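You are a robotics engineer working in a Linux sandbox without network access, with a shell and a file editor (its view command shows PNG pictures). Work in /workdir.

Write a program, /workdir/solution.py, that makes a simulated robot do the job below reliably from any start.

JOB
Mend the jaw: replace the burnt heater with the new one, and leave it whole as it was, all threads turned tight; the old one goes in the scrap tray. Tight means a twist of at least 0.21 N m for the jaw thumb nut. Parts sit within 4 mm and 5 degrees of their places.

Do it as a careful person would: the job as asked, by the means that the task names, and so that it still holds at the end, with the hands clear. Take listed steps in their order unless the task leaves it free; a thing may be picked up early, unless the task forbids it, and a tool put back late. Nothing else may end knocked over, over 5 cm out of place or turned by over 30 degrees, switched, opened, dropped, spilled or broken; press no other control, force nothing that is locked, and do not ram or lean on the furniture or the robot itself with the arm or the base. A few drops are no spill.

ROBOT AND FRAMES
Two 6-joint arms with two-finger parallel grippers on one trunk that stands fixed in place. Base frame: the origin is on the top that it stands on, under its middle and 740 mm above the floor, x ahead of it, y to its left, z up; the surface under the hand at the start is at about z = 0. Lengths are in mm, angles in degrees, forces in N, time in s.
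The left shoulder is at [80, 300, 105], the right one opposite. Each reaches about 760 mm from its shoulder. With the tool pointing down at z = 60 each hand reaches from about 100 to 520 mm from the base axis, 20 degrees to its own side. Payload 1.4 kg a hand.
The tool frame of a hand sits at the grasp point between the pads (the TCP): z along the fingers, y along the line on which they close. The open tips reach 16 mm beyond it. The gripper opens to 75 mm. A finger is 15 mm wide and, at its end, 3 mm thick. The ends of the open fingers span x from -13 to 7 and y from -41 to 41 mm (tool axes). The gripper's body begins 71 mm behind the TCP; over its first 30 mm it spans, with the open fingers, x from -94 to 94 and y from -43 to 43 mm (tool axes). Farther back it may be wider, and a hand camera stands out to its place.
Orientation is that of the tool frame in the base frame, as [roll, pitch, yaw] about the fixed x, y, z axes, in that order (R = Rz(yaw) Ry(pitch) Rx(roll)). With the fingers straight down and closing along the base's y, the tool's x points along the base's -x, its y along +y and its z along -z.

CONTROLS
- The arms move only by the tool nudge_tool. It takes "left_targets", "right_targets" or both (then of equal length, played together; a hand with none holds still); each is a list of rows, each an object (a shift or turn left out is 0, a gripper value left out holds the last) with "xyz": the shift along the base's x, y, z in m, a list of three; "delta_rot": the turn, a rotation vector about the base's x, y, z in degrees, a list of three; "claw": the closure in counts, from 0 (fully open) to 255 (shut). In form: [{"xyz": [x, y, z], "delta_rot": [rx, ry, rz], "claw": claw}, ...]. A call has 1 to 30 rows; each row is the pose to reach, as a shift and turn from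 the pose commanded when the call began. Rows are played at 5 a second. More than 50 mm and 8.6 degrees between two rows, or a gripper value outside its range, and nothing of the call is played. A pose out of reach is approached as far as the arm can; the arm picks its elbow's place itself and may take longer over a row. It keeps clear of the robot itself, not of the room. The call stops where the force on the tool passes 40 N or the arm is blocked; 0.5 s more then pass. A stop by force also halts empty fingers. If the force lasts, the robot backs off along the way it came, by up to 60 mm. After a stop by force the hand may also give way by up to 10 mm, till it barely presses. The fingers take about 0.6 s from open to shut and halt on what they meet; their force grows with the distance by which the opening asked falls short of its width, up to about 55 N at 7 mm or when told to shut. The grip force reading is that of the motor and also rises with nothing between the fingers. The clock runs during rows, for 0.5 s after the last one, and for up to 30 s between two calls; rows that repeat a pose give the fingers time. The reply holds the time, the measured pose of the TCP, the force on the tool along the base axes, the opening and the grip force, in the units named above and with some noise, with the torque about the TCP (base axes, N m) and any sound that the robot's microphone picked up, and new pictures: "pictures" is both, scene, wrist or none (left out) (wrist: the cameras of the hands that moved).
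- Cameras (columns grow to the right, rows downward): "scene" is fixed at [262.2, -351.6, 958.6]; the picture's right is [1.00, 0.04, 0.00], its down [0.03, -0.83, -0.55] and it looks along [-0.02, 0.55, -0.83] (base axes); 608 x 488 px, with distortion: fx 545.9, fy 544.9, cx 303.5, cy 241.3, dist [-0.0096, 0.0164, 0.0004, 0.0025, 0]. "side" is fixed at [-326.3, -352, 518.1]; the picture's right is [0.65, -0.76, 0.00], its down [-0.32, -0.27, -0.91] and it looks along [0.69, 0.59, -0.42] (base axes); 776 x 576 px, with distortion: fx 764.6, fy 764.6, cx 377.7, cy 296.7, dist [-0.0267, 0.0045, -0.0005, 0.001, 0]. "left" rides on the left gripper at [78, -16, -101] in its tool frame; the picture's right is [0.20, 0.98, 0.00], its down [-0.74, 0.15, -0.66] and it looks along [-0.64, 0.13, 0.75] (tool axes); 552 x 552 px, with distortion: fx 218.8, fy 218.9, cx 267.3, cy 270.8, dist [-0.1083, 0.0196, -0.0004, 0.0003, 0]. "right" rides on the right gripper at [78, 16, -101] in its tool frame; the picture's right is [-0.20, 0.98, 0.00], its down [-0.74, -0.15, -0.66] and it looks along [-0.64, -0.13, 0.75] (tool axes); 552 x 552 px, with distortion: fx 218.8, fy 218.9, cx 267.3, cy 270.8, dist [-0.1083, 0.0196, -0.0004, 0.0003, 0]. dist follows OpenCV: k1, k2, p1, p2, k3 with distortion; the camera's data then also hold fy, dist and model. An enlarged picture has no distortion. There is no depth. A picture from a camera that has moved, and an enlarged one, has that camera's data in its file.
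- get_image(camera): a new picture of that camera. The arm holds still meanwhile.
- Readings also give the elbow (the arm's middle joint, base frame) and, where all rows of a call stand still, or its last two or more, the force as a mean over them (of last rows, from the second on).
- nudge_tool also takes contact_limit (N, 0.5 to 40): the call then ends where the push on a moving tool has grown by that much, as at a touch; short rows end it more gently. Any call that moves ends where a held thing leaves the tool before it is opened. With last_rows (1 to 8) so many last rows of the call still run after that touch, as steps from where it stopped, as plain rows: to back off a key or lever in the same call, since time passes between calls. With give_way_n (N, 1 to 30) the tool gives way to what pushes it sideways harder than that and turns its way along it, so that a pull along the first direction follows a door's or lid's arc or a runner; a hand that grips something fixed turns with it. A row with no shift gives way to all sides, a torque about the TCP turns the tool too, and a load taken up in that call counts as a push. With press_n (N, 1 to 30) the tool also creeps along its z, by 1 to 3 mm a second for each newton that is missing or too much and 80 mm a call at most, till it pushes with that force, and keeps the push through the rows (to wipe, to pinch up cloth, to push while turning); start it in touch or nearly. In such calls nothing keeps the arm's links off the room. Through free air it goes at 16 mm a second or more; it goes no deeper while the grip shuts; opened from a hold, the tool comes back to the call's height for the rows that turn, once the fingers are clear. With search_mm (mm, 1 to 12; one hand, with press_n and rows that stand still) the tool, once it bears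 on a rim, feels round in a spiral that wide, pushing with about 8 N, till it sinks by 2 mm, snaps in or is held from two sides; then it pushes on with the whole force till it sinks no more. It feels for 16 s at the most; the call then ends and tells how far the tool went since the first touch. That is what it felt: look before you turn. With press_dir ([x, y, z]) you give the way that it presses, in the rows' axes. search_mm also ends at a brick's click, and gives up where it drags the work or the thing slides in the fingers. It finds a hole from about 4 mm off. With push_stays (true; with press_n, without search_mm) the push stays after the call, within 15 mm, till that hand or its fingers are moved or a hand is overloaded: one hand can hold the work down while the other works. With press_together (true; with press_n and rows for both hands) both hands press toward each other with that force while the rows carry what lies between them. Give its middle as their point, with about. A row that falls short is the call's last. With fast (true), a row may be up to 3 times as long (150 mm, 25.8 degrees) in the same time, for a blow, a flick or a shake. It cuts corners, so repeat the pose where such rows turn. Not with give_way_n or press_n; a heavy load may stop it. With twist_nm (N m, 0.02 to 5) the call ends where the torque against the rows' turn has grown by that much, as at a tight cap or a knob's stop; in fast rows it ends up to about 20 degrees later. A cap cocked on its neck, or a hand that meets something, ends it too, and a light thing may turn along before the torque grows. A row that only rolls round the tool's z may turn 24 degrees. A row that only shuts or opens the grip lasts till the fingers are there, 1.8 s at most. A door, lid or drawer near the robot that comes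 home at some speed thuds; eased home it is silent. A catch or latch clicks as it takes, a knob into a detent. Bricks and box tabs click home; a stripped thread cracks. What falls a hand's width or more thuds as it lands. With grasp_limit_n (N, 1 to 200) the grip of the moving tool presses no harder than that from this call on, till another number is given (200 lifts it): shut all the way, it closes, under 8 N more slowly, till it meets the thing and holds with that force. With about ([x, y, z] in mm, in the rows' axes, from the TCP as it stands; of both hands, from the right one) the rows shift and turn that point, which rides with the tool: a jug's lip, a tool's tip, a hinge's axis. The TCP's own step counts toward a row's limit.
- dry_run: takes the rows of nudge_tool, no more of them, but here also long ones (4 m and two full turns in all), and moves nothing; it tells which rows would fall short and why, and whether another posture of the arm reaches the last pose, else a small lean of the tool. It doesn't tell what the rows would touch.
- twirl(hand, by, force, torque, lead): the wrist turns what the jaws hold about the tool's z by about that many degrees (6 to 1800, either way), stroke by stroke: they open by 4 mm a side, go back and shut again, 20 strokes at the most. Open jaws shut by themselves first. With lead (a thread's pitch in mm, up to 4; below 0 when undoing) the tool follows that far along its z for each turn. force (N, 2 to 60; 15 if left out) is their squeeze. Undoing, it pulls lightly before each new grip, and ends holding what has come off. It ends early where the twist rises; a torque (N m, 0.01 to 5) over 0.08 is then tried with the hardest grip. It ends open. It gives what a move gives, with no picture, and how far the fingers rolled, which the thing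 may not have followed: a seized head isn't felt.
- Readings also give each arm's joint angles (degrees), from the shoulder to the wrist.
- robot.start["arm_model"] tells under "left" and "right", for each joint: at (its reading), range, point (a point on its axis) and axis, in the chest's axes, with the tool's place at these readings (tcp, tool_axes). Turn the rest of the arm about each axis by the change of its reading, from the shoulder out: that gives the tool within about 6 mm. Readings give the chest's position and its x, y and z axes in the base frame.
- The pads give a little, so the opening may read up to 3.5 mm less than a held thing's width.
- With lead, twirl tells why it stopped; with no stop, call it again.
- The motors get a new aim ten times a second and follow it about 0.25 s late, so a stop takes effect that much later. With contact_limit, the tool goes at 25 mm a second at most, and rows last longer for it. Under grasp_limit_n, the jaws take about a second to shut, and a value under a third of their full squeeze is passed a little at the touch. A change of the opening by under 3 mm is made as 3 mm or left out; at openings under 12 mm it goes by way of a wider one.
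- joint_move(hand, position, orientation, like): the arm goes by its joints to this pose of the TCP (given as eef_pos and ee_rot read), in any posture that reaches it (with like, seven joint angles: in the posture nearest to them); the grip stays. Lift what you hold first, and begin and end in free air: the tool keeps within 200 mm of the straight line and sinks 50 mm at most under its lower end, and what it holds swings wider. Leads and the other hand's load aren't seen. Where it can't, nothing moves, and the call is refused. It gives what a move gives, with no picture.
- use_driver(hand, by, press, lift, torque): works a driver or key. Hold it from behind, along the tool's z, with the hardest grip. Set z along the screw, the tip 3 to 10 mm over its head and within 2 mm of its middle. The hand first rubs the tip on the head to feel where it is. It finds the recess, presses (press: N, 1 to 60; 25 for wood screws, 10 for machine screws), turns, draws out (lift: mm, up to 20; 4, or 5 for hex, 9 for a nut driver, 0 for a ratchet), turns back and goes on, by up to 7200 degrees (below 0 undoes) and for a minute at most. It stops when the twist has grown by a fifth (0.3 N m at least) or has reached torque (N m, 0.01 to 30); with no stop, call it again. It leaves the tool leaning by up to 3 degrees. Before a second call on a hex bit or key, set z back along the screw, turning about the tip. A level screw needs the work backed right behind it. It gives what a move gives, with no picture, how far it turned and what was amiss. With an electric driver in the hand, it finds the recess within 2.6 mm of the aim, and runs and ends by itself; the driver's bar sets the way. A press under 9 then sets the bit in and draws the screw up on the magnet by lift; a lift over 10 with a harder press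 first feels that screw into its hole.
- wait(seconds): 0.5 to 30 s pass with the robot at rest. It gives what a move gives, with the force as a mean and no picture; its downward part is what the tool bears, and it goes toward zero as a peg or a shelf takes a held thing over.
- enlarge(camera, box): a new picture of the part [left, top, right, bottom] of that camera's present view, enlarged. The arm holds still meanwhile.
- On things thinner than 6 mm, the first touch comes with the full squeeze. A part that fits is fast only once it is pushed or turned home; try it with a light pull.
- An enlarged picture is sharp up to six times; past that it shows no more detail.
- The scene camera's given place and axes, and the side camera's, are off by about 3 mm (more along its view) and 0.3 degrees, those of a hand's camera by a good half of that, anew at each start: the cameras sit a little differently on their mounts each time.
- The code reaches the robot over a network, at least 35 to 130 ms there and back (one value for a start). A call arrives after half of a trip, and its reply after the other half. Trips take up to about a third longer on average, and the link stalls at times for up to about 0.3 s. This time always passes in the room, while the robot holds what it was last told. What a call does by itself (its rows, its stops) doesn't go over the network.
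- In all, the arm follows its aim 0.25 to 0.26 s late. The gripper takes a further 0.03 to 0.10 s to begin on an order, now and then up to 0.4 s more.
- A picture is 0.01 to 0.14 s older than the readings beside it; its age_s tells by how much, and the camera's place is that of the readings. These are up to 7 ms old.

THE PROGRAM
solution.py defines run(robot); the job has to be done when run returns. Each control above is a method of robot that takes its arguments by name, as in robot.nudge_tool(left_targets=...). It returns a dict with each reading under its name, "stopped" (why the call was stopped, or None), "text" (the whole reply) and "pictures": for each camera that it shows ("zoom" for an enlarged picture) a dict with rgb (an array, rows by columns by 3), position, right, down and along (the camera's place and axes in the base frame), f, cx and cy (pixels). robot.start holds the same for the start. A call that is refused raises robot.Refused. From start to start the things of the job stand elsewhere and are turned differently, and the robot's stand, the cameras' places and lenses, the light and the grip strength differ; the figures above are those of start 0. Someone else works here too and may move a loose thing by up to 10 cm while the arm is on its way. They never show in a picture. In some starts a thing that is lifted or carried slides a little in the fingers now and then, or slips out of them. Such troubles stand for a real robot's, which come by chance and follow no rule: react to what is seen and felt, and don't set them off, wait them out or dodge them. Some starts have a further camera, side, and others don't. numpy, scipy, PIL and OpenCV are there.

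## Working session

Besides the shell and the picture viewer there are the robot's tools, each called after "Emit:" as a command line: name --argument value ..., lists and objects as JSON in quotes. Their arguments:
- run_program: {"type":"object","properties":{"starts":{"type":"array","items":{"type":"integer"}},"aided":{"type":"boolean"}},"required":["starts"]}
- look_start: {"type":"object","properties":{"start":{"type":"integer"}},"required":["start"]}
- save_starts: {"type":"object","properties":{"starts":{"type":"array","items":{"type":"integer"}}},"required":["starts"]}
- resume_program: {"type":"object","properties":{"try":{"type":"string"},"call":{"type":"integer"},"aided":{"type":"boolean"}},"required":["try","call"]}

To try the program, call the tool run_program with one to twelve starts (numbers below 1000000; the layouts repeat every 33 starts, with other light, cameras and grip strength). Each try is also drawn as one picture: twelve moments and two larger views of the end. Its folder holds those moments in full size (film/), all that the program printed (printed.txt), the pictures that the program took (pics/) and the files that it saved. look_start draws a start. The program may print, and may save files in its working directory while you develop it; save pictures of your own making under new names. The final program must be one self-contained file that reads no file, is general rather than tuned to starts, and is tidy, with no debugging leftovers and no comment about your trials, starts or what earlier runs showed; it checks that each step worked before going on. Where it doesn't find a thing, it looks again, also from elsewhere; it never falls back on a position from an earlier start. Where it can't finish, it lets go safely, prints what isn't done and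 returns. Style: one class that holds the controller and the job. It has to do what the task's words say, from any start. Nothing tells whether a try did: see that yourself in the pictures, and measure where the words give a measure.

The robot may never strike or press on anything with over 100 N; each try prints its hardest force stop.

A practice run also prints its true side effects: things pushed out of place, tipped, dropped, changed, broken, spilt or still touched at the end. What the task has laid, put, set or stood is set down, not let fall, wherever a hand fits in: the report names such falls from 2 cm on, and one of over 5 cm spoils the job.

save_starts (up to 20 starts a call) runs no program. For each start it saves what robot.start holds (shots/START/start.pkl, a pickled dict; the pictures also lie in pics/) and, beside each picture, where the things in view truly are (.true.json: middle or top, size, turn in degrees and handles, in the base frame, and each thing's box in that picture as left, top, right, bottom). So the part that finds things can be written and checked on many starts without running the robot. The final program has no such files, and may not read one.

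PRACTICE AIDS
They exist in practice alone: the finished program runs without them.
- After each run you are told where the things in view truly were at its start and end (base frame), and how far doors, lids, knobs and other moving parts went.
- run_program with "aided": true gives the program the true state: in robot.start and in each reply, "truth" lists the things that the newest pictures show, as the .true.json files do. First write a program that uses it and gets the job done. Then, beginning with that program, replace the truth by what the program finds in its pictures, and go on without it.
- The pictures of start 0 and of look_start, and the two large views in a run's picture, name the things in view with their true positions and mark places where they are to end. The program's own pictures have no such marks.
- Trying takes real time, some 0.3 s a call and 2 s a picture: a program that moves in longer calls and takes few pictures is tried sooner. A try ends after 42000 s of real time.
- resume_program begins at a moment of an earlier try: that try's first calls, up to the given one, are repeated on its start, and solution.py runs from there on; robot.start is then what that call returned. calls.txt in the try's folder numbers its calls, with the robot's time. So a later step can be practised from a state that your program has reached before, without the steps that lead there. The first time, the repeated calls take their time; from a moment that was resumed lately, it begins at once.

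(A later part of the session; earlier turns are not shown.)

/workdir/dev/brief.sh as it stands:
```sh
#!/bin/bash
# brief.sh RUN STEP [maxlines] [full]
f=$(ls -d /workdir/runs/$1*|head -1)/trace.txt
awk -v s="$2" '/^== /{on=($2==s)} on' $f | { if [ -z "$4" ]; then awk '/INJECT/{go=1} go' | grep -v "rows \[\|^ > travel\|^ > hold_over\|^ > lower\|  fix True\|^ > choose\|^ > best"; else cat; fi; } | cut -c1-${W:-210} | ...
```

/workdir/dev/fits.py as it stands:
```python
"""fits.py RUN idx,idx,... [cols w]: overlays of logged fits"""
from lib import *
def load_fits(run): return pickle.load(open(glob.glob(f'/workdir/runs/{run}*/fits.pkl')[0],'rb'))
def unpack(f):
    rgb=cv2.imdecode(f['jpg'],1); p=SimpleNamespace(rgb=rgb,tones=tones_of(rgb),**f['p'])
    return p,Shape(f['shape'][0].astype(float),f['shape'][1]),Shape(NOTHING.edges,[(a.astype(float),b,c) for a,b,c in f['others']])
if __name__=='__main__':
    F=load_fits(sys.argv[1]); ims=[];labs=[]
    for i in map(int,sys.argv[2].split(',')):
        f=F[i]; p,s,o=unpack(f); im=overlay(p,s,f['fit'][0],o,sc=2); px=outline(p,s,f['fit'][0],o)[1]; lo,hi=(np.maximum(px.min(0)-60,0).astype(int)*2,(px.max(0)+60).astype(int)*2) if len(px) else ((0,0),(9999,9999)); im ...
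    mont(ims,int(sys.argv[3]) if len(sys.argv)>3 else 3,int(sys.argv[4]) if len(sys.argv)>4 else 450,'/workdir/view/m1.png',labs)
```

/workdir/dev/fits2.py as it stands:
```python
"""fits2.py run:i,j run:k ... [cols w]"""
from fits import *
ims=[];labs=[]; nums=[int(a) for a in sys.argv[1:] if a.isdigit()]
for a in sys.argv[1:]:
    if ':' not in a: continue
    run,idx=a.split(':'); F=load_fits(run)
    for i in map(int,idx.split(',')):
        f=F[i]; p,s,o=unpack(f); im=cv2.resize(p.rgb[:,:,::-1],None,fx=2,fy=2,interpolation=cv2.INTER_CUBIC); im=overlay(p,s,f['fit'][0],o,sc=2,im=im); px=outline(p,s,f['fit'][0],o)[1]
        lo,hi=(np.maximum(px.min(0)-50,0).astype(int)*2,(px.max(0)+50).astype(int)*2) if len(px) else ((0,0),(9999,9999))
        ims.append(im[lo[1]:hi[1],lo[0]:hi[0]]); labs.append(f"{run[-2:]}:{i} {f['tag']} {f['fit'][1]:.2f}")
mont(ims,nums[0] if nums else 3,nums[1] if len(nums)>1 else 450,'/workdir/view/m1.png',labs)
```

```bash
cd /workdir && W=200 dev/brief.sh 038_start84 4 70 full | sed -n '/best_of/,$p' | grep -v "^ > " | tr -s ' ' | tail -22; echo; sed -n '/^== 7/,/^== 8/p' runs/038_start84/trace.txt | grep -E "PRINT|found|grasp|goal|measure" | head -16 | cut -c1-220 | tr -s ' '
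```

```text
 < goal J[-263. -7. 14.] yaw 2 slant 0
 way z [76 82 95 95 95 93 93 91 91 93 97 97 97 97 80 77 77 71 71 71 71 71 71 71 72 72 72]
 30 rows [-120.46 112.9 14.57 0.86 0.35 1.22] -> #334 t437.4 J[-160.1 -4.53 88.25] z[-10.09 -0.42] yaw -178.5 F[0.0, 0.4, -0.2] Tz 0.02 w11.8 g44.1
 24 rows [-99.57 90.27 -18.15 0.13 0.26 0.69] -> #335 t442.8 J[-291.43 -7.86 71.65] z[-9.84 -0.33] yaw -178.2 F[-0.1, -2.0, -0.4] Tz 0.0 w11.8 g44.5
 measure tray True [fit 98 sup 0.79 len 207 d [-3.62 5.98 4.28 0.27 0.27 -0.36]] like 1.00 shows 0.59 J [-273.43 -5.57 4.28 -0.59 0.02 -178.15] 
 < goal J[-270. -5. 19.] yaw 2 slant 0
 way z [72 72 66]
 3 rows [-3.8 5.67 -5.98 0.35 0.34 0.02] -> #338 t445.5 J[-297.29 -6.49 66.97] z[-10.15 -0.31] yaw -177.8 F[0.0, 0.6, -0.6] Tz 0.01 w11.8 g44.1
 measure burnt heater True [fit 99 sup 0.64 len 236 d [-0.32 0.21 0.07 0.1 0.11 0.06]] like 1.00 shows 0.85 J [-297.85 -6.57 59.07 0.08 0.35 2.27] in hand [ 0.75 -0. 7.82]
 28 rows [ -0.17 0.9 -55.52 -0.05 0.08 -0.42] {'contact_limit': 6} -> #341 t452.0 J[-297.34 -5.9 28.89] z[-10.25 -0.12] yaw -178.2 F[0.2, -1.4, -0.9] Tz -0.02 w11.8 g45.1 stopped in r
 < short 2.12
 1 rows [0. 0. 0. 0. 0. 0.] claw 28 -> #342 t453.0 J[-296.92 -6.89 29.09] z[-10.14 -0.32] yaw -178.2 F[-0.8, -1.0, 0.6] Tz 0.01 w27.8 g0.2
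 6 rows [-0.01 -0.26 30.16 0.01 -0. 0. ] -> #343 t454.8 J[-297.55 -6.63 55.82] z[-10.14 -0.25] yaw -178.1 F[0.5, 0.1, -0.5] Tz 0.02 w27.8 g0.0
 measure burnt heater True [fit 100 sup 0.54 len 252 d [-0.31 0.56 0.04 0.06 0.07 -1.27]] like 1.00 shows 1.00 J [-298.61 -5.71 21.11 0.19 0.64 0.58] 
 measure tray True [fit 101 sup 0.87 len 203 d [ 4.51 -1.58 3.76 0.41 0.39 -0.49]] like 1.00 shows 0.49 J [-269.12 -3.49 8.04 -1.48 0.06 -178.63] 

 > choose_grasp first nut
 < grasp [ -0. 0. 30. 0. 180. 0.] lean 0.0 0.0s
 measure first nut False [fit 122 sup 0.00 len 177 d [-0.3 1.34 0.01 0.01 -0.01 0.01]] like 0.00 shows 1.00 J [ 90.46 -115.36 -0.08 -0.18 -0.13 147.39] 
PRINT the first nut is not where it was
 < found J[ 101. -175. 13.] yaw -139 slant 180
 > choose_grasp first nut
 < grasp [ 2.65 -4.58 13.72 -37.48 21.64 115.36] lean 144.0 0.2s
 measure first nut True [fit 125 sup 0.82 len 191 d [-3.31 2.93 -5.35 0.66 0.95 0.25]] like 1.00 shows 1.00 J [ 97.17 -175.76 29.16 63.51 -167.39 -0.37] 
 measure first nut True [fit 126 sup 0.80 len 200 d [-0.94 -0.1 -4.62 -0.18 0.19 0.76]] like 1.00 shows 1.00 J [ 97.24 -176.47 29.27 64.59 -166.87 0.02] 
 1 rows [0. 0. 0. 0. 0. 0.] claw 0 {'grasp_limit_n': 55} -> #448 t606.4 J[ 99.17 -181.07 16.13] z[-7.94 33.12] yaw -77.4 F[0.5, -0.9, 2.2] Tz -0.05 w26.9 g55.8
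 < goal J[ 210. -140. 17.] yaw -54 slant 108
 measure first nut True [fit 127 sup 0.61 len 178 d [-0.11 -0.64 -0.59 0.46 -0.06 -0.03]] like 0.90 shows 0.94 J [ 200.63 -127.4 42.29 112.02 -57.83 80. ] in hand [11.54 -0.1 -6.77]
 measure first nut False [fit 128 sup 0.28 len 217 d [ 2.24 14.24 2.35 2.77 -0.55 -0.3 ]] like 1.00 shows 1.00 J [ 200.58 -127.84 23.89 111.4 -57.02 80.43] 
PRINT the first nut is not where it was put
 < found J[ 203. -126. 12.] yaw -57 slant 70
 > choose_grasp first nut
```

Emit:
look_start --start 82

```text
start 82: the simulator could not run this start; take another
```

```bash
cd /workdir && cat dev/s_drop.py && python3 dev/t_marg.py 038 | grep -E "let_go|straddle" | cut -c1-150; for s in 76 77 78 79 80 81 83 84 85 86 87 88; do awk '/^== 6/{print last; exit} /measure new heater/{last=$0}' runs/038_start$s/trace.txt | cut -c22-128; done
```

```text
def script(job, checkpoint):
    DEV.rng = np.random.default_rng(zlib.crc32(str(job.robot.start['left_force']).encode()) + 1)
    k = [0]; fresh = [True]
    def drop(job):
        now, fresh[0] = fresh[0], False
        return now
    DEV.drop = drop
    def wrap(name):
        inner = getattr(job, name)
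        def call(*a):
            n = k[0]; k[0] += 1
            if FIRST <= n <= LAST:
                log('==', n, name, *[getattr(x, '__name__', x) for x in a]); fresh[0] = True
                try: inner(*a)
                except RuntimeError as e:
                    print('FAILED step', n, e); DEV.countdown = None
                    if n in (0, 3): raise
                    job.open(42); job.rise(30)
                checkpoint(n + 1)
        setattr(job, name, call)
    for name in ('survey', 'persist', 'withdraw'): wrap(name)
    job.mend()
    print('all done')
('let_go', 'bar') 24 sup [0.71 0.71 0.72 0.78] like [1. 1. 1.] off  ('start85', '74')
('let_go', 'fix') 36 sup [0.61 0.62 0.72 0.78] like [423.   428.95 499.  ] off  ('start84', '110')
('let_go', 'heater') 36 sup [0.44 0.46 0.59 0.68] like [0.82 0.84 0.89] off  ('start79', '114')
('let_go', 'nut') 26 sup [0.28 0.35 0.56 0.59] like [0.6  0.68 0.9 ] off  ('start84', '128')
('let_go', 'tray') 12 sup [0.78 0.79 0.84 0.89] like [0.89 0.89 0.93] off  ('start85', '82')
('straddle', 'bar') 12 sup [0.77 0.77 0.77 0.81] like [0.92 0.92 0.92] off [0.46 0.86 0.88] ('start84', '193')
('straddle', 'fix') 600 sup [0.54 0.56 0.62 0.69] like [414.   470.98 635.8 ] off [0.76 2.41 3.42] ('start84', '29')
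('straddle', 'nut') 596 sup [0.49 0.52 0.58 0.63] like [0.8 0.9 0.9] off [0.45 1.98 2.98] ('start81', '180')
True [fit 123 sup 0.73 len 164 d [-0.26  0.33  0.02  0.03  0.03  0.15]] like 1.00 shows 0.94 J [ 0.5  -0.1 
True [fit 130 sup 0.78 len 163 d [-0.32  0.23  0.02  0.03  0.03  0.21]] like 1.00 shows 0.92 J [ 0.37 -0.18
True [fit 109 sup 0.67 len 217 d [ 0.74 -0.42  0.01  0.02  0.02  0.01]] like 1.00 shows 0.98 J [ 0.31  0.21
True [fit 127 sup 0.72 len 183 d [-0.39 -1.17 -0.02 -0.03  0.03 -0.41]] like 1.00 shows 0.96 J [ 0.18  0.23
True [fit 94 sup 0.77 len 168 d [ 0.21  0.06  0.01  0.02  0.02 -0.17]] like 1.00 shows 0.95 J [ 2.06 -0.01 
True [fit 102 sup 0.72 len 165 d [-0.45  0.52  0.02  0.02  0.02  0.09]] like 1.00 shows 0.94 J [ 0.19 -0.13
True [fit 116 sup 0.82 len 164 d [-0.15  0.23  0.02  0.03  0.03  0.13]] like 1.00 shows 0.96 J [ 0.52 -0.11
True [fit 113 sup 0.63 len 217 d [ 0.67 -0.48  0.01  0.02  0.02 -0.09]] like 1.00 shows 0.98 J [ 0.36  0.04
True [fit 94 sup 0.62 len 216 d [ 0.7  -0.33  0.01  0.02  0.02 -0.27]] like 1.00 shows 0.98 J [ 0.4   0.25 
True [fit 114 sup 0.65 len 169 d [-0.1   0.65  0.01  0.02  0.02  0.14]] like 1.00 shows 0.95 J [ 0.4   0.04
True [fit 156 sup 0.68 len 163 d [-0.36  0.17  0.02  0.03  0.03  0.3 ]] like 1.00 shows 0.93 J [ 0.42 -0.12
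True [fit 118 sup 0.59 len 221 d [-0.58 -1.38  0.    0.   -0.   -0.25]] like 1.00 shows 0.99 J [ 0.52  0.3 
```

```bash
cd /workdir && cp -r src old/src_038 && ./mk final >/dev/null && cp solution.py old/solution_038.py && ./mk drop
```

```text
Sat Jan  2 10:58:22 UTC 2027
```

Emit:
run_program --starts '[75,71,70,80,65,72]' --aided true

```text
start 75: the program ran to its end; ended at 12732 s after 6672 calls; force stops 0; side effects: jaw heater on the floor; jaw nut on the floor; picture: runs/040_start75/film.png
truly, at the start (base frame, mm): new heater middle [556.0, -359.0, 26.0], turned 45.0 degrees; clamp bar middle [392.0, -173.0, 65.0], turned -45.0 degrees; jaw thumb nut middle [346.0, -156.0, 79.0], turned -45.0 degrees; jaw thumb nut middle [438.0, -191.0, 79.0], turned -45.0 degrees; burnt heater middle [411.0, -192.0, 50.0], turned 56.0 degrees; scrap tray top [194.0, 11.0, 4.0], turned -43.0 degrees; leaflet middle [580.0, -120.0, 133.0], turned -44.0 degrees; scrap tray middle [194.0, 11.0, 18.0], turned -43.0 degrees
truly, at the end (base frame, mm): clamp bar middle [393.0, -174.0, 65.0], turned 135.0 degrees; jaw thumb nut middle [346.0, -156.0, 79.0], turned 163.0 degrees; burnt heater middle [201.0, 15.0, 12.0], turned -133.0 degrees; scrap tray top [196.0, 12.0, 4.0], turned -43.0 degrees; leaflet middle [580.0, -120.0, 133.0], turned -44.0 degrees; scrap tray middle [196.0, 12.0, 18.0], turned -43.0 degrees
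ere the hand cannot take it
the second nut slipped from the fingers
the bar slipped from the fingers
the burnt heater slipped from the fingers
the new heater slipped from the fingers
the new heater lies where the hand cannot take it
the new heater lies where the hand cannot take it
the new heater lies where the hand cannot take it
the new heater lies where the hand cannot take it
the new heater lies where the hand cannot take it
the fingers missed the new heater
the new heater lies where the hand cannot take it
the new heater is not where it was
the fingers missed the new heater
FAILED step 5 too many mishaps with the new heater
the bar slipped from the fingers
the new heater lies where the hand cannot take it
the new heater lies where the hand cannot take it
the fingers missed the new heater
the fingers missed the new heater
the new heater lies where the hand cannot take it
the new heater is not where it was
the new heater is not where it was
the fingers missed the new heater
the fingers missed the new heater
the new heater is not where it was
FAILED step 7 too many mishaps with the new heater
the bar slipped from the fingers
the new heater lies where the hand cannot take it
the new heater lies where the hand cannot take it
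the new heater lies where the hand cannot take it
the new heater lies where the hand cannot take it
the bar slipped from the fingers
the new heater lies where the hand cannot take it
the fingers missed the new heater
the new heater is not where it was
the fingers missed the new heater
the new heater lies where the hand cannot take it
the new heater lies where the hand cannot take it
FAILED step 8 too many mishaps with the new heater
the first nut lies where the hand cannot take it
the first nut is not where it was
the first nut lies where the hand cannot take it
the first nut is not where it was
the first nut is not where it was
the first nut is not where it was
the first nut lies where the hand cannot take it
the first nut lies where the hand cannot take it
the first nut lies where the hand cannot take it
the first nut lies where the hand cannot take it
FAILED step 10 too many mishaps with the first nut
the second nut slipped from the fingers
the second nut is not where it was put
second nut: twist 0.02 N m
second nut: twist 0.04 N m
second nut: twist 0.05 N m
second nut: twist 0.04 N m
second nut: twist 0.43 N m
FAILED step 12 the first nut is not in its place
The jaw is mended.
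all done
calls 6672 pics 4076 clock 12732.1 real 19085

start 71: the program ran to its end; ended at 1336 s after 945 calls; force stops 0; side effects: none; picture: runs/040_start71/film.png
truly, at the start (base frame, mm): new heater middle [556.0, -429.0, 26.0], turned 45.0 degrees; clamp bar middle [392.0, -244.0, 65.0], turned -45.0 degrees; jaw thumb nut middle [346.0, -226.0, 79.0], turned -45.0 degrees; jaw thumb nut middle [438.0, -262.0, 79.0], turned -45.0 degrees; burnt heater middle [411.0, -262.0, 50.0], turned 56.0 degrees; scrap tray top [194.0, -60.0, 4.0], turned -43.0 degrees; leaflet middle [446.0, -15.0, 133.0], turned -39.0 degrees; scrap tray middle [194.0, -60.0, 18.0], turned -43.0 degrees
truly, at the end (base frame, mm): new heater middle [410.0, -262.0, 50.0], turned 45.0 degrees; clamp bar middle [392.0, -244.0, 65.0], turned -45.0 degrees; jaw thumb nut middle [346.0, -226.0, 79.0], turned 39.0 degrees; jaw thumb nut middle [438.0, -262.0, 79.0], turned 19.0 degrees; burnt heater middle [193.0, -62.0, 12.0], turned 58.0 degrees; scrap tray top [194.0, -60.0, 4.0], turned -43.0 degrees; leaflet middle [446.0, -15.0, 133.0], turned -39.0 degrees; scrap tray middle [194.0, -60.0, 18.0], turned -43.0 degrees
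leaflet foot 104.00000000000003
the first nut slipped from the fingers
the second nut slipped from the fingers
the bar slipped from the fingers
the burnt heater slipped from the fingers
the new heater slipped from the fingers
the bar slipped from the fingers
the first nut slipped from the fingers
first nut: twist 0.02 N m
first nut: twist 0.47 N m
the second nut slipped from the fingers
second nut: twist 0.02 N m
second nut: twist 0.41 N m
The jaw is mended.
all done
calls 945 pics 241 clock 1335.4 real 1243

start 70: the program ran to its end; ended at 1480 s after 1071 calls; force stops 0; side effects: none; picture: runs/040_start70/film.png
truly, at the start (base frame, mm): new heater middle [485.0, -288.0, 26.0], turned 45.0 degrees; clamp bar middle [322.0, -103.0, 65.0], turned -45.0 degrees; jaw thumb nut middle [276.0, -85.0, 79.0], turned -45.0 degrees; jaw thumb nut middle [368.0, -120.0, 79.0], turned -45.0 degrees; burnt heater middle [340.0, -121.0, 50.0], turned 56.0 degrees; scrap tray top [124.0, 81.0, 4.0], turned -43.0 degrees; leaflet middle [532.0, -7.0, 133.0], turned -41.0 degrees; scrap tray middle [124.0, 81.0, 18.0], turned -43.0 degrees
truly, at the end (base frame, mm): new heater middle [340.0, -120.0, 50.0], turned -135.0 degrees; clamp bar middle [322.0, -103.0, 65.0], turned -45.0 degrees; jaw thumb nut middle [276.0, -85.0, 79.0], turned 37.0 degrees; jaw thumb nut middle [368.0, -120.0, 79.0], turned 137.0 degrees; burnt heater middle [147.0, 56.0, 29.0], turned 29.0 degrees; scrap tray top [124.0, 81.0, 4.0], turned -43.0 degrees; leaflet middle [532.0, -7.0, 133.0], turned -41.0 degrees; scrap tray middle [124.0, 81.0, 18.0], turned -43.0 degrees
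leaflet foot 103.99999999999994
the first nut slipped from the fingers
the second nut slipped from the fingers
the bar slipped from the fingers
the burnt heater slipped from the fingers
the new heater slipped from the fingers
the bar slipped from the fingers
the bar is not where it was
the first nut is not where it was
the first nut slipped from the fingers
first nut: twist 0.03 N m
first nut: twist 0.44 N m
the second nut slipped from the fingers
the second nut is not where it was put
second nut: twist 0.44 N m
The jaw is mended.
all done
calls 1071 pics 304 clock 1479.9 real 1436

start 80: the program ran to its end; ended at 1353 s after 963 calls; force stops 0; side effects: none; picture: runs/040_start80/film.png
truly, at the start (base frame, mm): new heater middle [520.0, -323.0, 26.0], turned 45.0 degrees; clamp bar middle [357.0, -138.0, 65.0], turned -45.0 degrees; jaw thumb nut middle [311.0, -120.0, 79.0], turned -45.0 degrees; jaw thumb nut middle [403.0, -156.0, 79.0], turned -45.0 degrees; burnt heater middle [375.0, -156.0, 50.0], turned 56.0 degrees; scrap tray top [159.0, 46.0, 4.0], turned -43.0 degrees; leaflet middle [438.0, 43.0, 133.0], turned -48.0 degrees; scrap tray middle [159.0, 46.0, 18.0], turned -43.0 degrees
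truly, at the end (base frame, mm): new heater middle [375.0, -156.0, 50.0], turned -135.0 degrees; clamp bar middle [357.0, -138.0, 65.0], turned -45.0 degrees; jaw thumb nut middle [311.0, -120.0, 79.0], turned 106.0 degrees; jaw thumb nut middle [403.0, -156.0, 79.0], turned 10.0 degrees; burnt heater middle [168.0, 35.0, 12.0], turned 37.0 degrees; scrap tray top [159.0, 46.0, 4.0], turned -43.0 degrees; leaflet middle [438.0, 43.0, 133.0], turned -48.0 degrees; scrap tray middle [159.0, 46.0, 18.0], turned -43.0 degrees
leaflet foot 80.0
the first nut slipped from the fingers
the second nut slipped from the fingers
the burnt heater slipped from the fingers
the new heater slipped from the fingers
the bar is not where it was
the bar slipped from the fingers
the first nut slipped from the fingers
the first nut is not where it was put
first nut: twist -0.01 N m
first nut: twist 0.48 N m
the second nut slipped from the fingers
second nut: twist 0.47 N m
The jaw is mended.
all done
calls 963 pics 223 clock 1353.0 real 1214

start 65: the program ran to its end; ended at 2200 s after 1481 calls; force stops 0; side effects: none; picture: runs/040_start65/film.png
truly, at the start (base frame, mm): new heater middle [172.0, 45.0, 26.0], turned -45.0 degrees; clamp bar middle [357.0, 209.0, 65.0], turned -135.0 degrees; jaw thumb nut middle [375.0, 255.0, 79.0], turned -135.0 degrees; jaw thumb nut middle [339.0, 163.0, 79.0], turned -135.0 degrees; burnt heater middle [339.0, 190.0, 50.0], turned -34.0 degrees; scrap tray top [541.0, 407.0, 4.0], turned -133.0 degrees; scrap tray middle [541.0, 407.0, 18.0], turned -133.0 degrees; leaflet middle [538.0, 42.0, 133.0], turned -118.0 degrees
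truly, at the end (base frame, mm): new heater middle [339.0, 191.0, 50.0], turned -45.0 degrees; clamp bar middle [357.0, 208.0, 65.0], turned -135.0 degrees; jaw thumb nut middle [375.0, 255.0, 79.0], turned -161.0 degrees; jaw thumb nut middle [339.0, 163.0, 79.0], turned 92.0 degrees; burnt heater middle [544.0, 406.0, 12.0], turned -44.0 degrees; scrap tray top [542.0, 407.0, 4.0], turned -133.0 degrees; leaflet middle [538.0, 42.0, 133.0], turned -118.0 degrees; scrap tray middle [542.0, 407.0, 18.0], turned -133.0 degrees
leaflet foot 116.00000000000003
the first nut slipped from the fingers
the second nut slipped from the fingers
the bar slipped from the fingers
the burnt heater slipped from the fingers
the new heater slipped from the fingers
the new heater cannot be put down in this grasp
the bar slipped from the fingers
the first nut slipped from the fingers
the first nut is not where it was put
first nut: twist 0.03 N m
first nut: twist 0.02 N m
first nut: twist 0.03 N m
first nut: twist 0.04 N m
first nut: twist 0.01 N m
first nut: twist 0.04 N m
first nut: twist 0.06 N m
the first nut is not on its stud
the first nut is not on its stud
the first nut did not go down
the first nut is not where it was put
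the hand met something
the hand met something
the hand met something
the hand met something
FAILED step 7 too many mishaps with the first nut
the second nut is not where it was
the second nut slipped from the fingers
the second nut slipped from the fingers
the second nut is not where it was put
second nut: twist 0.01 N m
second nut: twist 0.04 N m
second nut: twist 0.03 N m
second nut: twist 0.42 N m
FAILED step 9 the first nut is not in its place
The jaw is mended.
all done
calls 1481 pics 398 clock 2200.3 real 2294

start 72: the program ran to its end; ended at 5522 s after 2359 calls; force stops 0; side effects: none; picture: runs/040_start72/film.png
truly, at the start (base frame, mm): new heater middle [101.0, -25.0, 26.0], turned -45.0 degrees; clamp bar middle [286.0, 138.0, 65.0], turned -135.0 degrees; jaw thumb nut middle [304.0, 184.0, 79.0], turned -135.0 degrees; jaw thumb nut middle [269.0, 92.0, 79.0], turned -135.0 degrees; burnt heater middle [268.0, 120.0, 50.0], turned -34.0 degrees; scrap tray top [470.0, 336.0, 4.0], turned -133.0 degrees; scrap tray middle [470.0, 336.0, 18.0], turned -133.0 degrees; leaflet middle [461.0, -65.0, 133.0], turned -135.0 degrees
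truly, at the end (base frame, mm): new heater middle [269.0, 120.0, 50.0], turned 135.0 degrees; clamp bar middle [287.0, 138.0, 65.0], turned -135.0 degrees; jaw thumb nut middle [-27.0, 98.0, 14.0], turned 28.0 degrees; jaw thumb nut middle [269.0, 92.0, 79.0], turned 7.0 degrees; burnt heater middle [463.0, 336.0, 12.0], turned 136.0 degrees; scrap tray top [470.0, 336.0, 4.0], turned -133.0 degrees; leaflet middle [461.0, -65.0, 133.0], turned -135.0 degrees; scrap tray middle [470.0, 336.0, 18.0], turned -133.0 degrees
leaflet foot 168.00000000000006
the first nut slipped from the fingers
the second nut slipped from the fingers
the bar slipped from the fingers
the burnt heater slipped from the fingers
the new heater slipped from the fingers
the new heater is not where it was put
the bar slipped from the fingers
the first nut is not where it was
the first nut slipped from the fingers
first nut: twist 0.05 N m
first nut: twist 0.03 N m
first nut: twist 0.05 N m
first nut: twist 0.48 N m
the second nut is not where it was
the second nut is not where it was
row 1 steps farther than a row can; nothing moved
the second nut is not where it was
row 1 steps farther than a row can; nothing moved
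row 1 steps farther than a row can; nothing moved
row 1 steps farther than a row can; nothing moved
row 1 steps farther than a row can; nothing moved
row 1 steps farther than a row can; nothing moved
row 1 steps farther than a row can; nothing moved
FAILED step 8 too many mishaps with the second nut
FAILED step 9 the second nut is not in its place
The jaw is mended.
all done
calls 2352 pics 1206 clock 5521.6 real 7738
```

```bash
cd /workdir && sed -n '/^== 7/,/^== 8/p' runs/040_start65/trace.txt | grep -E "PRINT|found|< grasp|< goal|measure|TRUTH|INJECT|rank|cand True| > (insert|park|straddle)" | sed -E 's/ew heater.*clamp bar[^;]*;//; s/nt heater.*//; s/ like [0-9.]+ shows [0-9.]+ J / J /' | tr -s ' ' | cut -c1-170 | head -48
```

```text
 < grasp [ 4.58 -2.65 13.72 -9.42 -35.16 -29. ] lean 144.0 0.4s
 measure first nut True [fit 181 sup 0.54 len 232 d [-0.47 -1.68 -2.52 -1.13 1.29 -1.25]] J [ 3.42 -144.16 28.94 -178.1 23.42 -1.23] 
 measure first nut True [fit 182 sup 0.60 len 213 d [ 0.79 2.82 -2.11 0.32 -0.01 -0.37]] J [ 4.51 -144.16 28.59 -178.28 24.03 -0.91] 
 > park first nut
 < goal J[ -90. -190. 17.] yaw 41 slant 108
INJECT first nut 6 of 22
PRINT the first nut slipped from the fingers
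 cand True fit 184 sup 0.49 len 234 like 1.00 shows 1.00 J[ -9. -144. 14.] yaw -26 slant 180
 rank 0.44
 < found J[ -9. -144. 14.] yaw -26 slant 180
 < grasp [ 0. 5.29 13.72 28.19 28.19 -86.76] lean 144.0 0.4s
 measure first nut True [fit 185 sup 0.83 len 180 d [-2.38 -1.1 -5.34 0.04 1.05 -0.47]] J [ -6.75 -145.02 29.3 174.53 -40.87 1.58] 
 measure first nut True [fit 186 sup 0.86 len 175 d [-0.53 -0.05 -4.33 0.05 -0. 0.01]] J [ -6.77 -145.15 29.35 174.49 -40.84 1.53] 
 > park first nut
 < goal J[ -90. -190. 17.] yaw -139 slant 108
 measure first nut True [fit 187 sup 0.70 len 173 d [-1.06 3.87 -0.46 -0.91 0.14 0.24]] J [ -81.77 -182.39 41.52 39.55 -103.36 27.75] in hand [ 9.78 0.77 -5.09]
 measure first nut True [fit 188 sup 0.66 len 184 d [ 0.05 -0.21 0.09 -0.28 -0.05 -0.22]] J [ -79.41 -179.72 41.96 38.73 -102.69 27.74] in hand [ 9.89 0.71 -5.29]
 measure first nut False [fit 189 sup 0.28 len 215 d [-4.71 -9.2 -1.17 -0.85 -0.02 -1.27]] J [ -77.45 -180.95 21.87 38.55 -102.68 27.98] 
PRINT the first nut is not where it was put
 TRUTH thumb nut [-22. -52. 12.] y-115 t72; thumb nut [ -69. -176. 12.] y106 t72; 
 cand True fit 191 sup 0.60 len 192 like 1.00 shows 1.00 J[ -74. -181. 14.] yaw -136 slant 73
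 rank 0.55
 < found J[ -74. -181. 14.] yaw -136 slant 73
 < grasp [ -5.29 0. 28.28 0. 144. 0. ] lean 36.000000000000014 0.0s
 measure first nut True [fit 192 sup 0.56 len 185 d [-0.65 -0.74 0.3 -0.12 -0.14 -0.47]] J [ -61.46 -170.88 7.77 84.75 33.05 -114.11] 
 measure first nut True [fit 193 sup 0.61 len 187 d [ 0.05 -0.63 -0.36 2.95 -0.26 -0.16]] J [ -61.04 -170.4 7.25 81.6 31.86 -116.16] 
 > park first nut
 < goal J[-150. -190. 16.] yaw -135 slant 0
 measure first nut True [fit 194 sup 0.65 len 170 d [ 0.03 -1.63 1.17 -2.32 -0.08 0.01]] J [-147.95 -189. 20.83 2.78 1.07 -135.01] in hand [12.97 -0.02 24.33]
 measure first nut True [fit 195 sup 0.59 len 191 d [ 0.3 -1.65 1.04 -0.89 -0.09 -2.66]] J [-150.88 -192.22 1.02 1.28 0.85 -137.78] 
 < grasp [ 0. 0. 30. 173.87 46.59 -0. ] lean 0.0 0.1s
 measure first nut True [fit 196 sup 0.64 len 178 d [ 0.35 -1.54 0.6 0.96 0.26 1.36]] J [-149.93 -190.13 0.21 0.26 0.06 -136.43] 
 measure first nut True [fit 197 sup 0.62 len 181 d [-0.41 0.51 1.16 0.11 -0.02 1.06]] J [-149.91 -190.06 0.18 0.12 0.03 -135.37] 
 > insert 7
 measure first nut True [fit 199 sup 0.58 len 165 d [-0.3 -0.26 0.65 0.23 0.09 -0. ]] J [44.29 17.79 87.39 -1.5 0.62 34.93] in hand [-0.29 0.26 29.2 ]
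 measure first nut True [fit 201 sup 0.62 len 166 d [-0.09 0.05 -0.14 -0.07 0.01 -0. ]] J [45.93 20.1 77.12 0.1 -0.07 34.71] in hand [-0.34 0.25 29.35]
 > straddle first nut 105.0
 measure first nut True [fit 203 sup 0.67 len 183 d [-0.09 0.82 -0.44 0.79 1.25 0.6 ]] J [ 44.39 19.31 66.48 0.11 -1.62 -174.77] 
 > straddle first nut 105.0
 measure first nut True [fit 205 sup 0.69 len 183 d [-0.24 1.27 -0.22 0.37 1.68 0.63]] J [ 44.53 19.35 65.79 0.29 -1.4 -174.25] 
 > straddle first nut 105.0
 measure first nut True [fit 207 sup 0.65 len 183 d [ 0.43 1.08 -0.22 1.19 0.59 0.65]] J [ 44.44 19.43 65.07 0.01 -1.6 -173.77] 
 > straddle first nut 105.0
 measure first nut True [fit 209 sup 0.66 len 183 d [ 0.12 0.35 -0.17 1.51 -0.4 0.05]] J [ 44.49 19.4 64.43 0.26 -1.75 -175.24] 
PRINT first nut: twist 0.03 N m
 > straddle first nut 105.0
 measure first nut True [fit 211 sup 0.67 len 182 d [ 0.03 0.29 -0.95 1.55 -0.15 2.09]] J [ 44.32 19.4 63.5 -0.34 -1.35 -150.45] 
PRINT first nut: twist 0.02 N m
```

```bash
cd /workdir && sed -n '/^== 7/,/^== 8/p' runs/040_start65/trace.txt | sed -n '/ > insert/,$p' | grep -E "PRINT|found|< grasp|< goal|measure|  fix|rank|cand True| > (insert|park|fetch|seek)|short" | sed -E 's/ like [0-9.]+ shows [0-9.]+ J / J /' | tr -s ' ' | cut -c1-150 | sed -n '1,14p;34,72p'
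```

```text
 > insert 7
 fix True [fit 198 sup 0.58 len 865 d [ 1.05 -3.62 4.02 -1.25 -0.77 -0.4 ]] change [ 0.67 0.93 -4.18 1.08 0.68 0.38]
 measure first nut True [fit 199 sup 0.58 len 165 d [-0.3 -0.26 0.65 0.23 0.09 -0. ]] J [44.29 17.79 87.39 -1.5 0.62 34.93] in hand [-0.29 0.26 29.2 ]
 fix True [fit 200 sup 0.58 len 863 d [ 0.81 0.01 1.29 0.01 -0.22 0.04]] change [-0.53 -0.04 -0.67 -0.1 0.08 -0.07]
 measure first nut True [fit 201 sup 0.62 len 166 d [-0.09 0.05 -0.14 -0.07 0.01 -0. ]] J [45.93 20.1 77.12 0.1 -0.07 34.71] in hand [-0.34 0.25 29.35
 < short -3.66
 fix True [fit 202 sup 0.57 len 818 d [ 0.52 0.33 0.18 -0.15 -0.14 0.11]] change [-0.27 -0.5 0.17 -0.01 -0.09 -0.11]
 measure first nut True [fit 203 sup 0.67 len 183 d [-0.09 0.82 -0.44 0.79 1.25 0.6 ]] J [ 44.39 19.31 66.48 0.11 -1.62 -174.77] 
 fix True [fit 204 sup 0.56 len 823 d [ 0.12 -0.16 0.23 -0.12 -0.07 -0.08]] change [ 0.1 -0.13 0.18 -0.01 -0.04 0.07]
 measure first nut True [fit 205 sup 0.69 len 183 d [-0.24 1.27 -0.22 0.37 1.68 0.63]] J [ 44.53 19.35 65.79 0.29 -1.4 -174.25] 
 fix True [fit 206 sup 0.57 len 764 d [-0. -0.12 0.57 -0.13 -0.26 0.09]] change [ 0.17 -0.02 -0.19 -0.01 0.12 -0.09]
 measure first nut True [fit 207 sup 0.65 len 183 d [ 0.43 1.08 -0.22 1.19 0.59 0.65]] J [ 44.44 19.43 65.07 0.01 -1.6 -173.77] 
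 fix True [fit 208 sup 0.55 len 802 d [-0.12 -1.15 0.43 -0.09 -0.11 -0.3 ]] change [ 0.34 0.86 -0.07 0.03 0.07 0.27]
 measure first nut True [fit 209 sup 0.66 len 183 d [ 0.12 0.35 -0.17 1.51 -0.4 0.05]] J [ 44.49 19.4 64.43 0.26 -1.75 -175.24] 
 fix True [fit 222 sup 0.55 len 798 d [ 0.14 -0.18 0.35 -0.02 -0.12 -0.1 ]] change [-0.02 0.43 -0.28 -0.07 0.02 0.2 ]
 measure first nut True [fit 223 sup 0.64 len 164 d [ 0.92 2.38 -1.2 1.17 0.6 -1.49]] J [ 44.3 19.38 59.57 -0.15 -1.24 -155.27] 
PRINT the first nut is not on its stud
 > seek first nut
 fix True [fit 224 sup 0.71 len 543 d [-1.76 2.4 -4.71 0.04 0.51 0.15]] change [ 0.22 -1.26 3.7 -0.3 -0.53 -0.14]
 cand True fit 225 sup 0.56 len 178 like 1.00 shows 0.98 J[45. 21. 78.] yaw -66 slant 0
 rank 0.44
 < found J[45. 21. 78.] yaw -66 slant 0
 fix True [fit 226 sup 0.59 len 867 d [ 0.78 -2.82 3.6 -0.28 -0.46 -0.42]] change [ 0.3 2.04 -3.34 0.24 0.38 0.38]
 fix True [fit 227 sup 0.56 len 816 d [ 0.44 -0.78 0.31 -0.09 -0.17 -0.09]] change [ 0.03 0.43 -0.73 0.05 0.08 0.05]
 measure first nut True [fit 228 sup 0.66 len 164 d [-0.51 1.49 -2.9 0.74 0.28 -1.08]] J [ 44.17 19.51 59.57 -0.54 0.05 -67.43] 
PRINT the first nut is not on its stud
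 > seek first nut
 fix True [fit 229 sup 0.69 len 539 d [-1.32 3.45 -4.29 -0.12 0.35 0.38]] change [-0.07 -2.63 3.19 -0.21 -0.41 -0.37]
 cand True fit 230 sup 0.56 len 176 like 1.00 shows 0.97 J[44. 21. 78.] yaw -60 slant 0
 rank 0.34
 cand True fit 232 sup 0.63 len 194 like 1.00 shows 1.00 J[-25. -57. 12.] yaw -6 slant 71
 rank 0.50
 < found J[-25. -57. 12.] yaw -6 slant 71
 > fetch first nut
 < grasp [ -7.41 -4.28 23.78 -128.48 -34.43 -93.35] lean 72.0 0.5s
 fix True [fit 233 sup 0.60 len 894 d [-2.17 0.43 -1.5 0.75 0.88 0.19]] change [ 1.33 0.44 -0.04 -0.6 -0.63 -0.13]
 measure first nut True [fit 234 sup 0.59 len 193 d [-0.42 -1.36 -2.1 -0.47 0.23 -0.28]] J [-37.32 -55.11 6.93 5.75 70.74 -6.7 ] 
 fix True [fit 235 sup 0.58 len 861 d [-0.5 -1.67 -0.13 -0.03 0.14 -0.33]] change [ 0.13 1.3 0.09 0.08 -0.02 0.41]
 measure first nut True [fit 236 sup 0.57 len 188 d [ 1.55 0.43 -1.83 0.1 -0.56 -0.02]] J [-37.54 -55.06 7.01 6.03 71.22 -6.54] 
 < short 0.94
 > park first nut
 < goal J[-150. -140. 12.] yaw 6 slant 73
 measure first nut True [fit 237 sup 0.61 len 164 d [ 1.06 1.46 -3.12 0.19 -0.23 -0.18]] J [-166.65 -141.75 24.8 -3.74 72.75 5.55] in hand [-22.95 0.0
 < short 0.59
 measure first nut True [fit 238 sup 0.60 len 193 d [-0.51 0.68 0.86 -0.5 0.67 0.15]] J [-165.77 -142.9 7.5 -4.1 71.94 5.22] 
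 < grasp [ -5.29 0. 28.28 171.19 -0. 55.62] lean 35.999999999999986 0.0s
 measure first nut True [fit 239 sup 0.57 len 158 d [ 0.41 -0.77 -1.99 -0.3 0.16 -1.05]] J [-163.5 -141.64 6.85 -3.37 71.63 4.36] 
 measure first nut True [fit 240 sup 0.61 len 143 d [ 1.17 2.2 -1.57 -0.07 0.37 0.44]] J [-163.18 -141.79 6.56 -3.84 71.32 4.59] 
 < short 0.42
 > park first nut
 < goal J[-120. -190. 16.] yaw 103 slant 0
 measure first nut True [fit 241 sup 0.78 len 116 d [ 0.26 -1.15 -6.2 -0.1 0.06 0. ]] J [-119.81 -189.58 13.02 -0.21 -0.05 103.52] in hand [-15.89 0.8
 < short -7.96
```

```bash
cd /workdir && sed -n '/^== 6/,/^== 7/p' runs/040_start65/trace.txt | grep -E "measure bar|  fix|short" | tail -7 | tr -s ' ' | cut -c1-190; grep -A12 "> insert 7" runs/037_start65/trace.txt | grep "  fix" | tr -s ' ' | cut -c1-150; cd dev; python3 fits2.py 040_start65:198,202 2 760
```

```text
 fix True [fit 175 sup 0.79 len 372 d [-0.41 -0.04 -0.17 -0.11 -0.05 -0.01]] change [ 0.27 0.04 0.16 -0.03 -0.07 -0.01]
 measure bar True [fit 176 sup 0.80 len 351 d [-0.08 -0. -0.01 0.02 -0.01 -0.02]] like 0.91 shows 0.75 J [-0.82 0.16 88.37 0.02 0.18 0.16] in hand [-2.44 -0.01 31.37]
 fix True [fit 177 sup 0.80 len 367 d [ 0.17 0.12 -0.26 -0.08 0.02 0.01]] change [-0.27 -0.23 0.14 -0.03 -0.05 -0.03]
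 measure bar True [fit 178 sup 0.79 len 350 d [ 0.12 -0.02 -0. -0. 0.01 0.01]] like 0.91 shows 0.74 J [ 0.62 0.2 77.28 -0.03 -0.01 -0.06] in hand [-2.44 0.02 31.38]
 < short 0.0
 fix True [fit 179 sup 0.71 len 474 d [0.14 1.99 3.4 0.49 0.02 0.16]] change [-0.14 -1.33 -2.63 -0.37 -0.08 -0.18]
 measure bar True [fit 180 sup 0.87 len 303 d [-0.17 -0.57 -2.32 -0.07 0.07 -0.01]] like 1.00 shows 0.60 J [ 0.53 0.28 47.68 -0. -0.1 -0.01] 
 fix True [fit 126 sup 0.66 len 953 d [-0.16 1.18 -0.12 0.14 0.32 0.3 ]] change [-0.76 -0.86 0.15 -0.15 -0.26 -0.27]
 fix True [fit 128 sup 0.65 len 959 d [ 0. -0.37 -0.17 0. 0.02 -0.1 ]] change [ 0.2 0.36 0.17 -0.01 0.03 0.11]
 fix True [fit 154 sup 0.72 len 951 d [-0.41 -1.01 -1.43 0.17 -0.1 -0.34]] change [ 0.32 1.43 1.19 -0.17 0.1 0.32]
 fix True [fit 156 sup 0.69 len 928 d [-0.24 -0.45 0.11 -0.14 0.06 -0.02]] change [ 0.12 0.18 -0.08 0.13 -0.04 0.02]
```

View /workdir/view/m1.png

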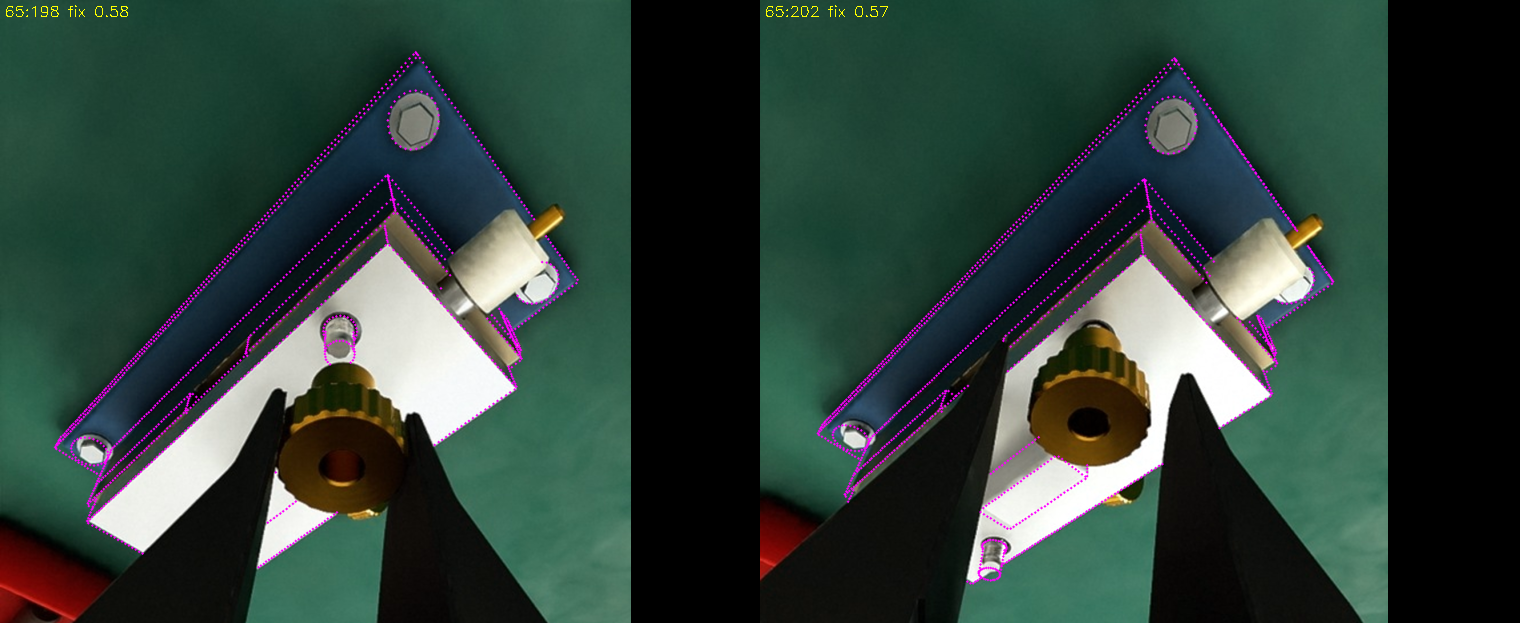

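```bash
cd /workdir && for f in runs/03[78]_start*/trace.txt runs/040_start*/trace.txt; do awk '/^== 7/{print last; exit} /measure bar/{last=$0}' $f | sed -E 's/.* J \[//' | awk '{printf "%s,%s,%s  ", $1,$2,$3}'; done; echo; sed -n '/^== 4/,/^== 5/p' runs/040_start70/trace.txt | sed -n '/INJECT/,$p' | grep -E "PRINT|found|measure|TRUTH|rank|cand|scan|rows" | sed -E 's/ew heater.*(nt heater)/\1/' | tr -s ' ' | cut -c1-170 | head -14; echo; grep -B4 -m2 "PRINT row 1 steps" runs/040_start72/trace.txt | tr -s ' ' | cut -c1-330
```

```text
0.51,-0.33,50.54  0.33,0.36,50.26  -0.27,-0.5,50.29  0.4,-0.08,50.37  0.66,0.57,50.17  -0.45,0.47,49.97  0.71,0.48,50.64  -0.16,-0.02,50.1  -0.4,0.22,49.95  -0.39,0.58,50.15  0.35,0.44,50.27  -0.62,-0.25,50.39  0.74,0.25,50.21  0.66,0.32,50.18  -0.16,-0.18,48.81  -0.17,0.27,50.12  0.4,0.13,49.72  -0.41,0.42,50.34  0.62,0.51,50.34  0.18,0.51,50.31  -0.28,0.17,50.28  -0.08,0.49,50.06  0.16,0.15,50.47  0.71,-0.13,50.25  0.53,0.28,47.68  0.01,0.2,50.62  -0.47,-0.14,50.1  -0.47,0.15,49.98  89.15,-142.25,1.96  -0.11,0.81,50.19  
 30 rows [-109.27 104.86 24.8 0.71 -1.74 1.23] -> #428 t544.6 J[-153.81 -6.28 98.32] z[-10.58 -0.41] yaw -178.9 F[-0.2, -0.9, -1.1] Tz 0.0 w11.6 g49.6
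 26 rows [-101.18 99.7 -28.17 0.23 -1.54 1.21] -> #431 t552.0 J[-273.63 -8.42 73.1 ] z[-9.94 -0.01] yaw -177.8 F[0.7, -2.2, -0.9] Tz -0.02 w0.0 g38.6
PRINT the burnt heater slipped from the fingers
 1 rows [0. 0. 0. 0. 0. 0.] claw 28 -> #432 t553.0 J[-273.47 -8.59 73.46] z[-9.82 -0.2 ] yaw -177.8 F[0.4, -1.9, -0.7] Tz 0.02 w27.9 g0.1
 5 rows [-0.02 0.1 25. -0. -0.01 -0.01] -> #433 t554.6 J[-272.67 -8.54 95.37] z[-9.71 -0.38] yaw -177.8 F[0.1, -0.7, -0.8] Tz 0.03 w27.9 g0.1
 14 rows [-14.56 -14.89 63.48 3.95 -4.01 -53.65] -> #434 t558.4 J[-273.61 -29.91 159.17] z[-5.29 8.74] yaw -231.2 F[-0.9, 2.8, 1.6] Tz -0.01 w27.9 g0.1
 TRUTH nt heater [-234. -5. 29.] y74 t77; crap tray [-268. -3. 18.] y2 t0;
 scan 0.88 J[-229. 7. 10.] yaw 9 slant 0 fit# 125 1.2s
 cand True fit 125 sup 0.49 len 222 like 0.93 shows 0.88 J[-231. 6. 11.] yaw 7 slant 2
 rank 0.42
 cand True fit 125 sup 0.46 len 213 like 0.93 shows 0.63 J[-230. 8. 7.] yaw 7 slant 0
 rank 0.33
 scan 0.85 J[-343. 182. 7.] yaw 117 slant 0 fit# 126 4.7s
 scan 0.77 J[-406. 68. 32.] yaw -81 slant 18 fit# 127 6.6s

 > travel
 way z [160 160 160 160 160 160 160 160 160 160 160 160 160 160 160 160 160 160 160 160 160 160 160 160 159]
 30 rows [ 83.55 82.9 10.91 -3.9 -21.97 149.28] -> #1311 t2449.8 J[-126.85 -150.22 156.37] z[-19.12 -17.92] yaw -201.9 F[-1.1, -0.6, -0.8] Tz 0.02 w41.6 g0.2 left hand out of reach, approached as far as the arm can: row 29 (row 29: joint 4 at its end (1 is at the shoulder); short by 4.0 mm and 5.0 degrees)
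 20 rows [ 62.46 46.24 -3.42 -13.73 -22.49 98.48] -> #1311 t2449.8 J[-126.85 -150.22 156.37] z[-19.12 -17.92] yaw -201.9 F[-1.1, -0.6, -0.8] Tz 0.02 w41.6 g0.2 left hand out of reach, approached as far as the arm can: row 29 (row 29: joint 4 at its end (1 is at the shoulder); short by 4.0 mm and 5.0 degrees)
PRINT row 1 steps farther than a row can; nothing moved
--
 > travel
 way z [159 159 159 159 159 159 159 159 159 159 159 159 159 159 159 159 159 159 159 159 159 159 159 159 159]
 30 rows [ 84.21 81.44 11.14 -3.7 -21.56 149.35] -> #1702 t3608.2 J[-126. -151.52 155.45] z[-19. -17.79] yaw -202.3 F[-1.1, -1.1, 0.0] Tz -0.03 w41.6 g0.1 left hand out of reach, approached as far as the arm can: row 29 (row 29: joint 4 at its end (1 is at the shoulder); short by 3.0 mm and 5.0 degrees)
 20 rows [ 63.75 45.78 -2.51 -13.47 -22.27 98.89] -> #1702 t3608.2 J[-126. -151.52 155.45] z[-19. -17.79] yaw -202.3 F[-1.1, -1.1, 0.0] Tz -0.03 w41.6 g0.1 left hand out of reach, approached as far as the arm can: row 29 (row 29: joint 4 at its end (1 is at the shoulder); short by 3.0 mm and 5.0 degrees)
PRINT row 1 steps farther than a row can; nothing moved
```

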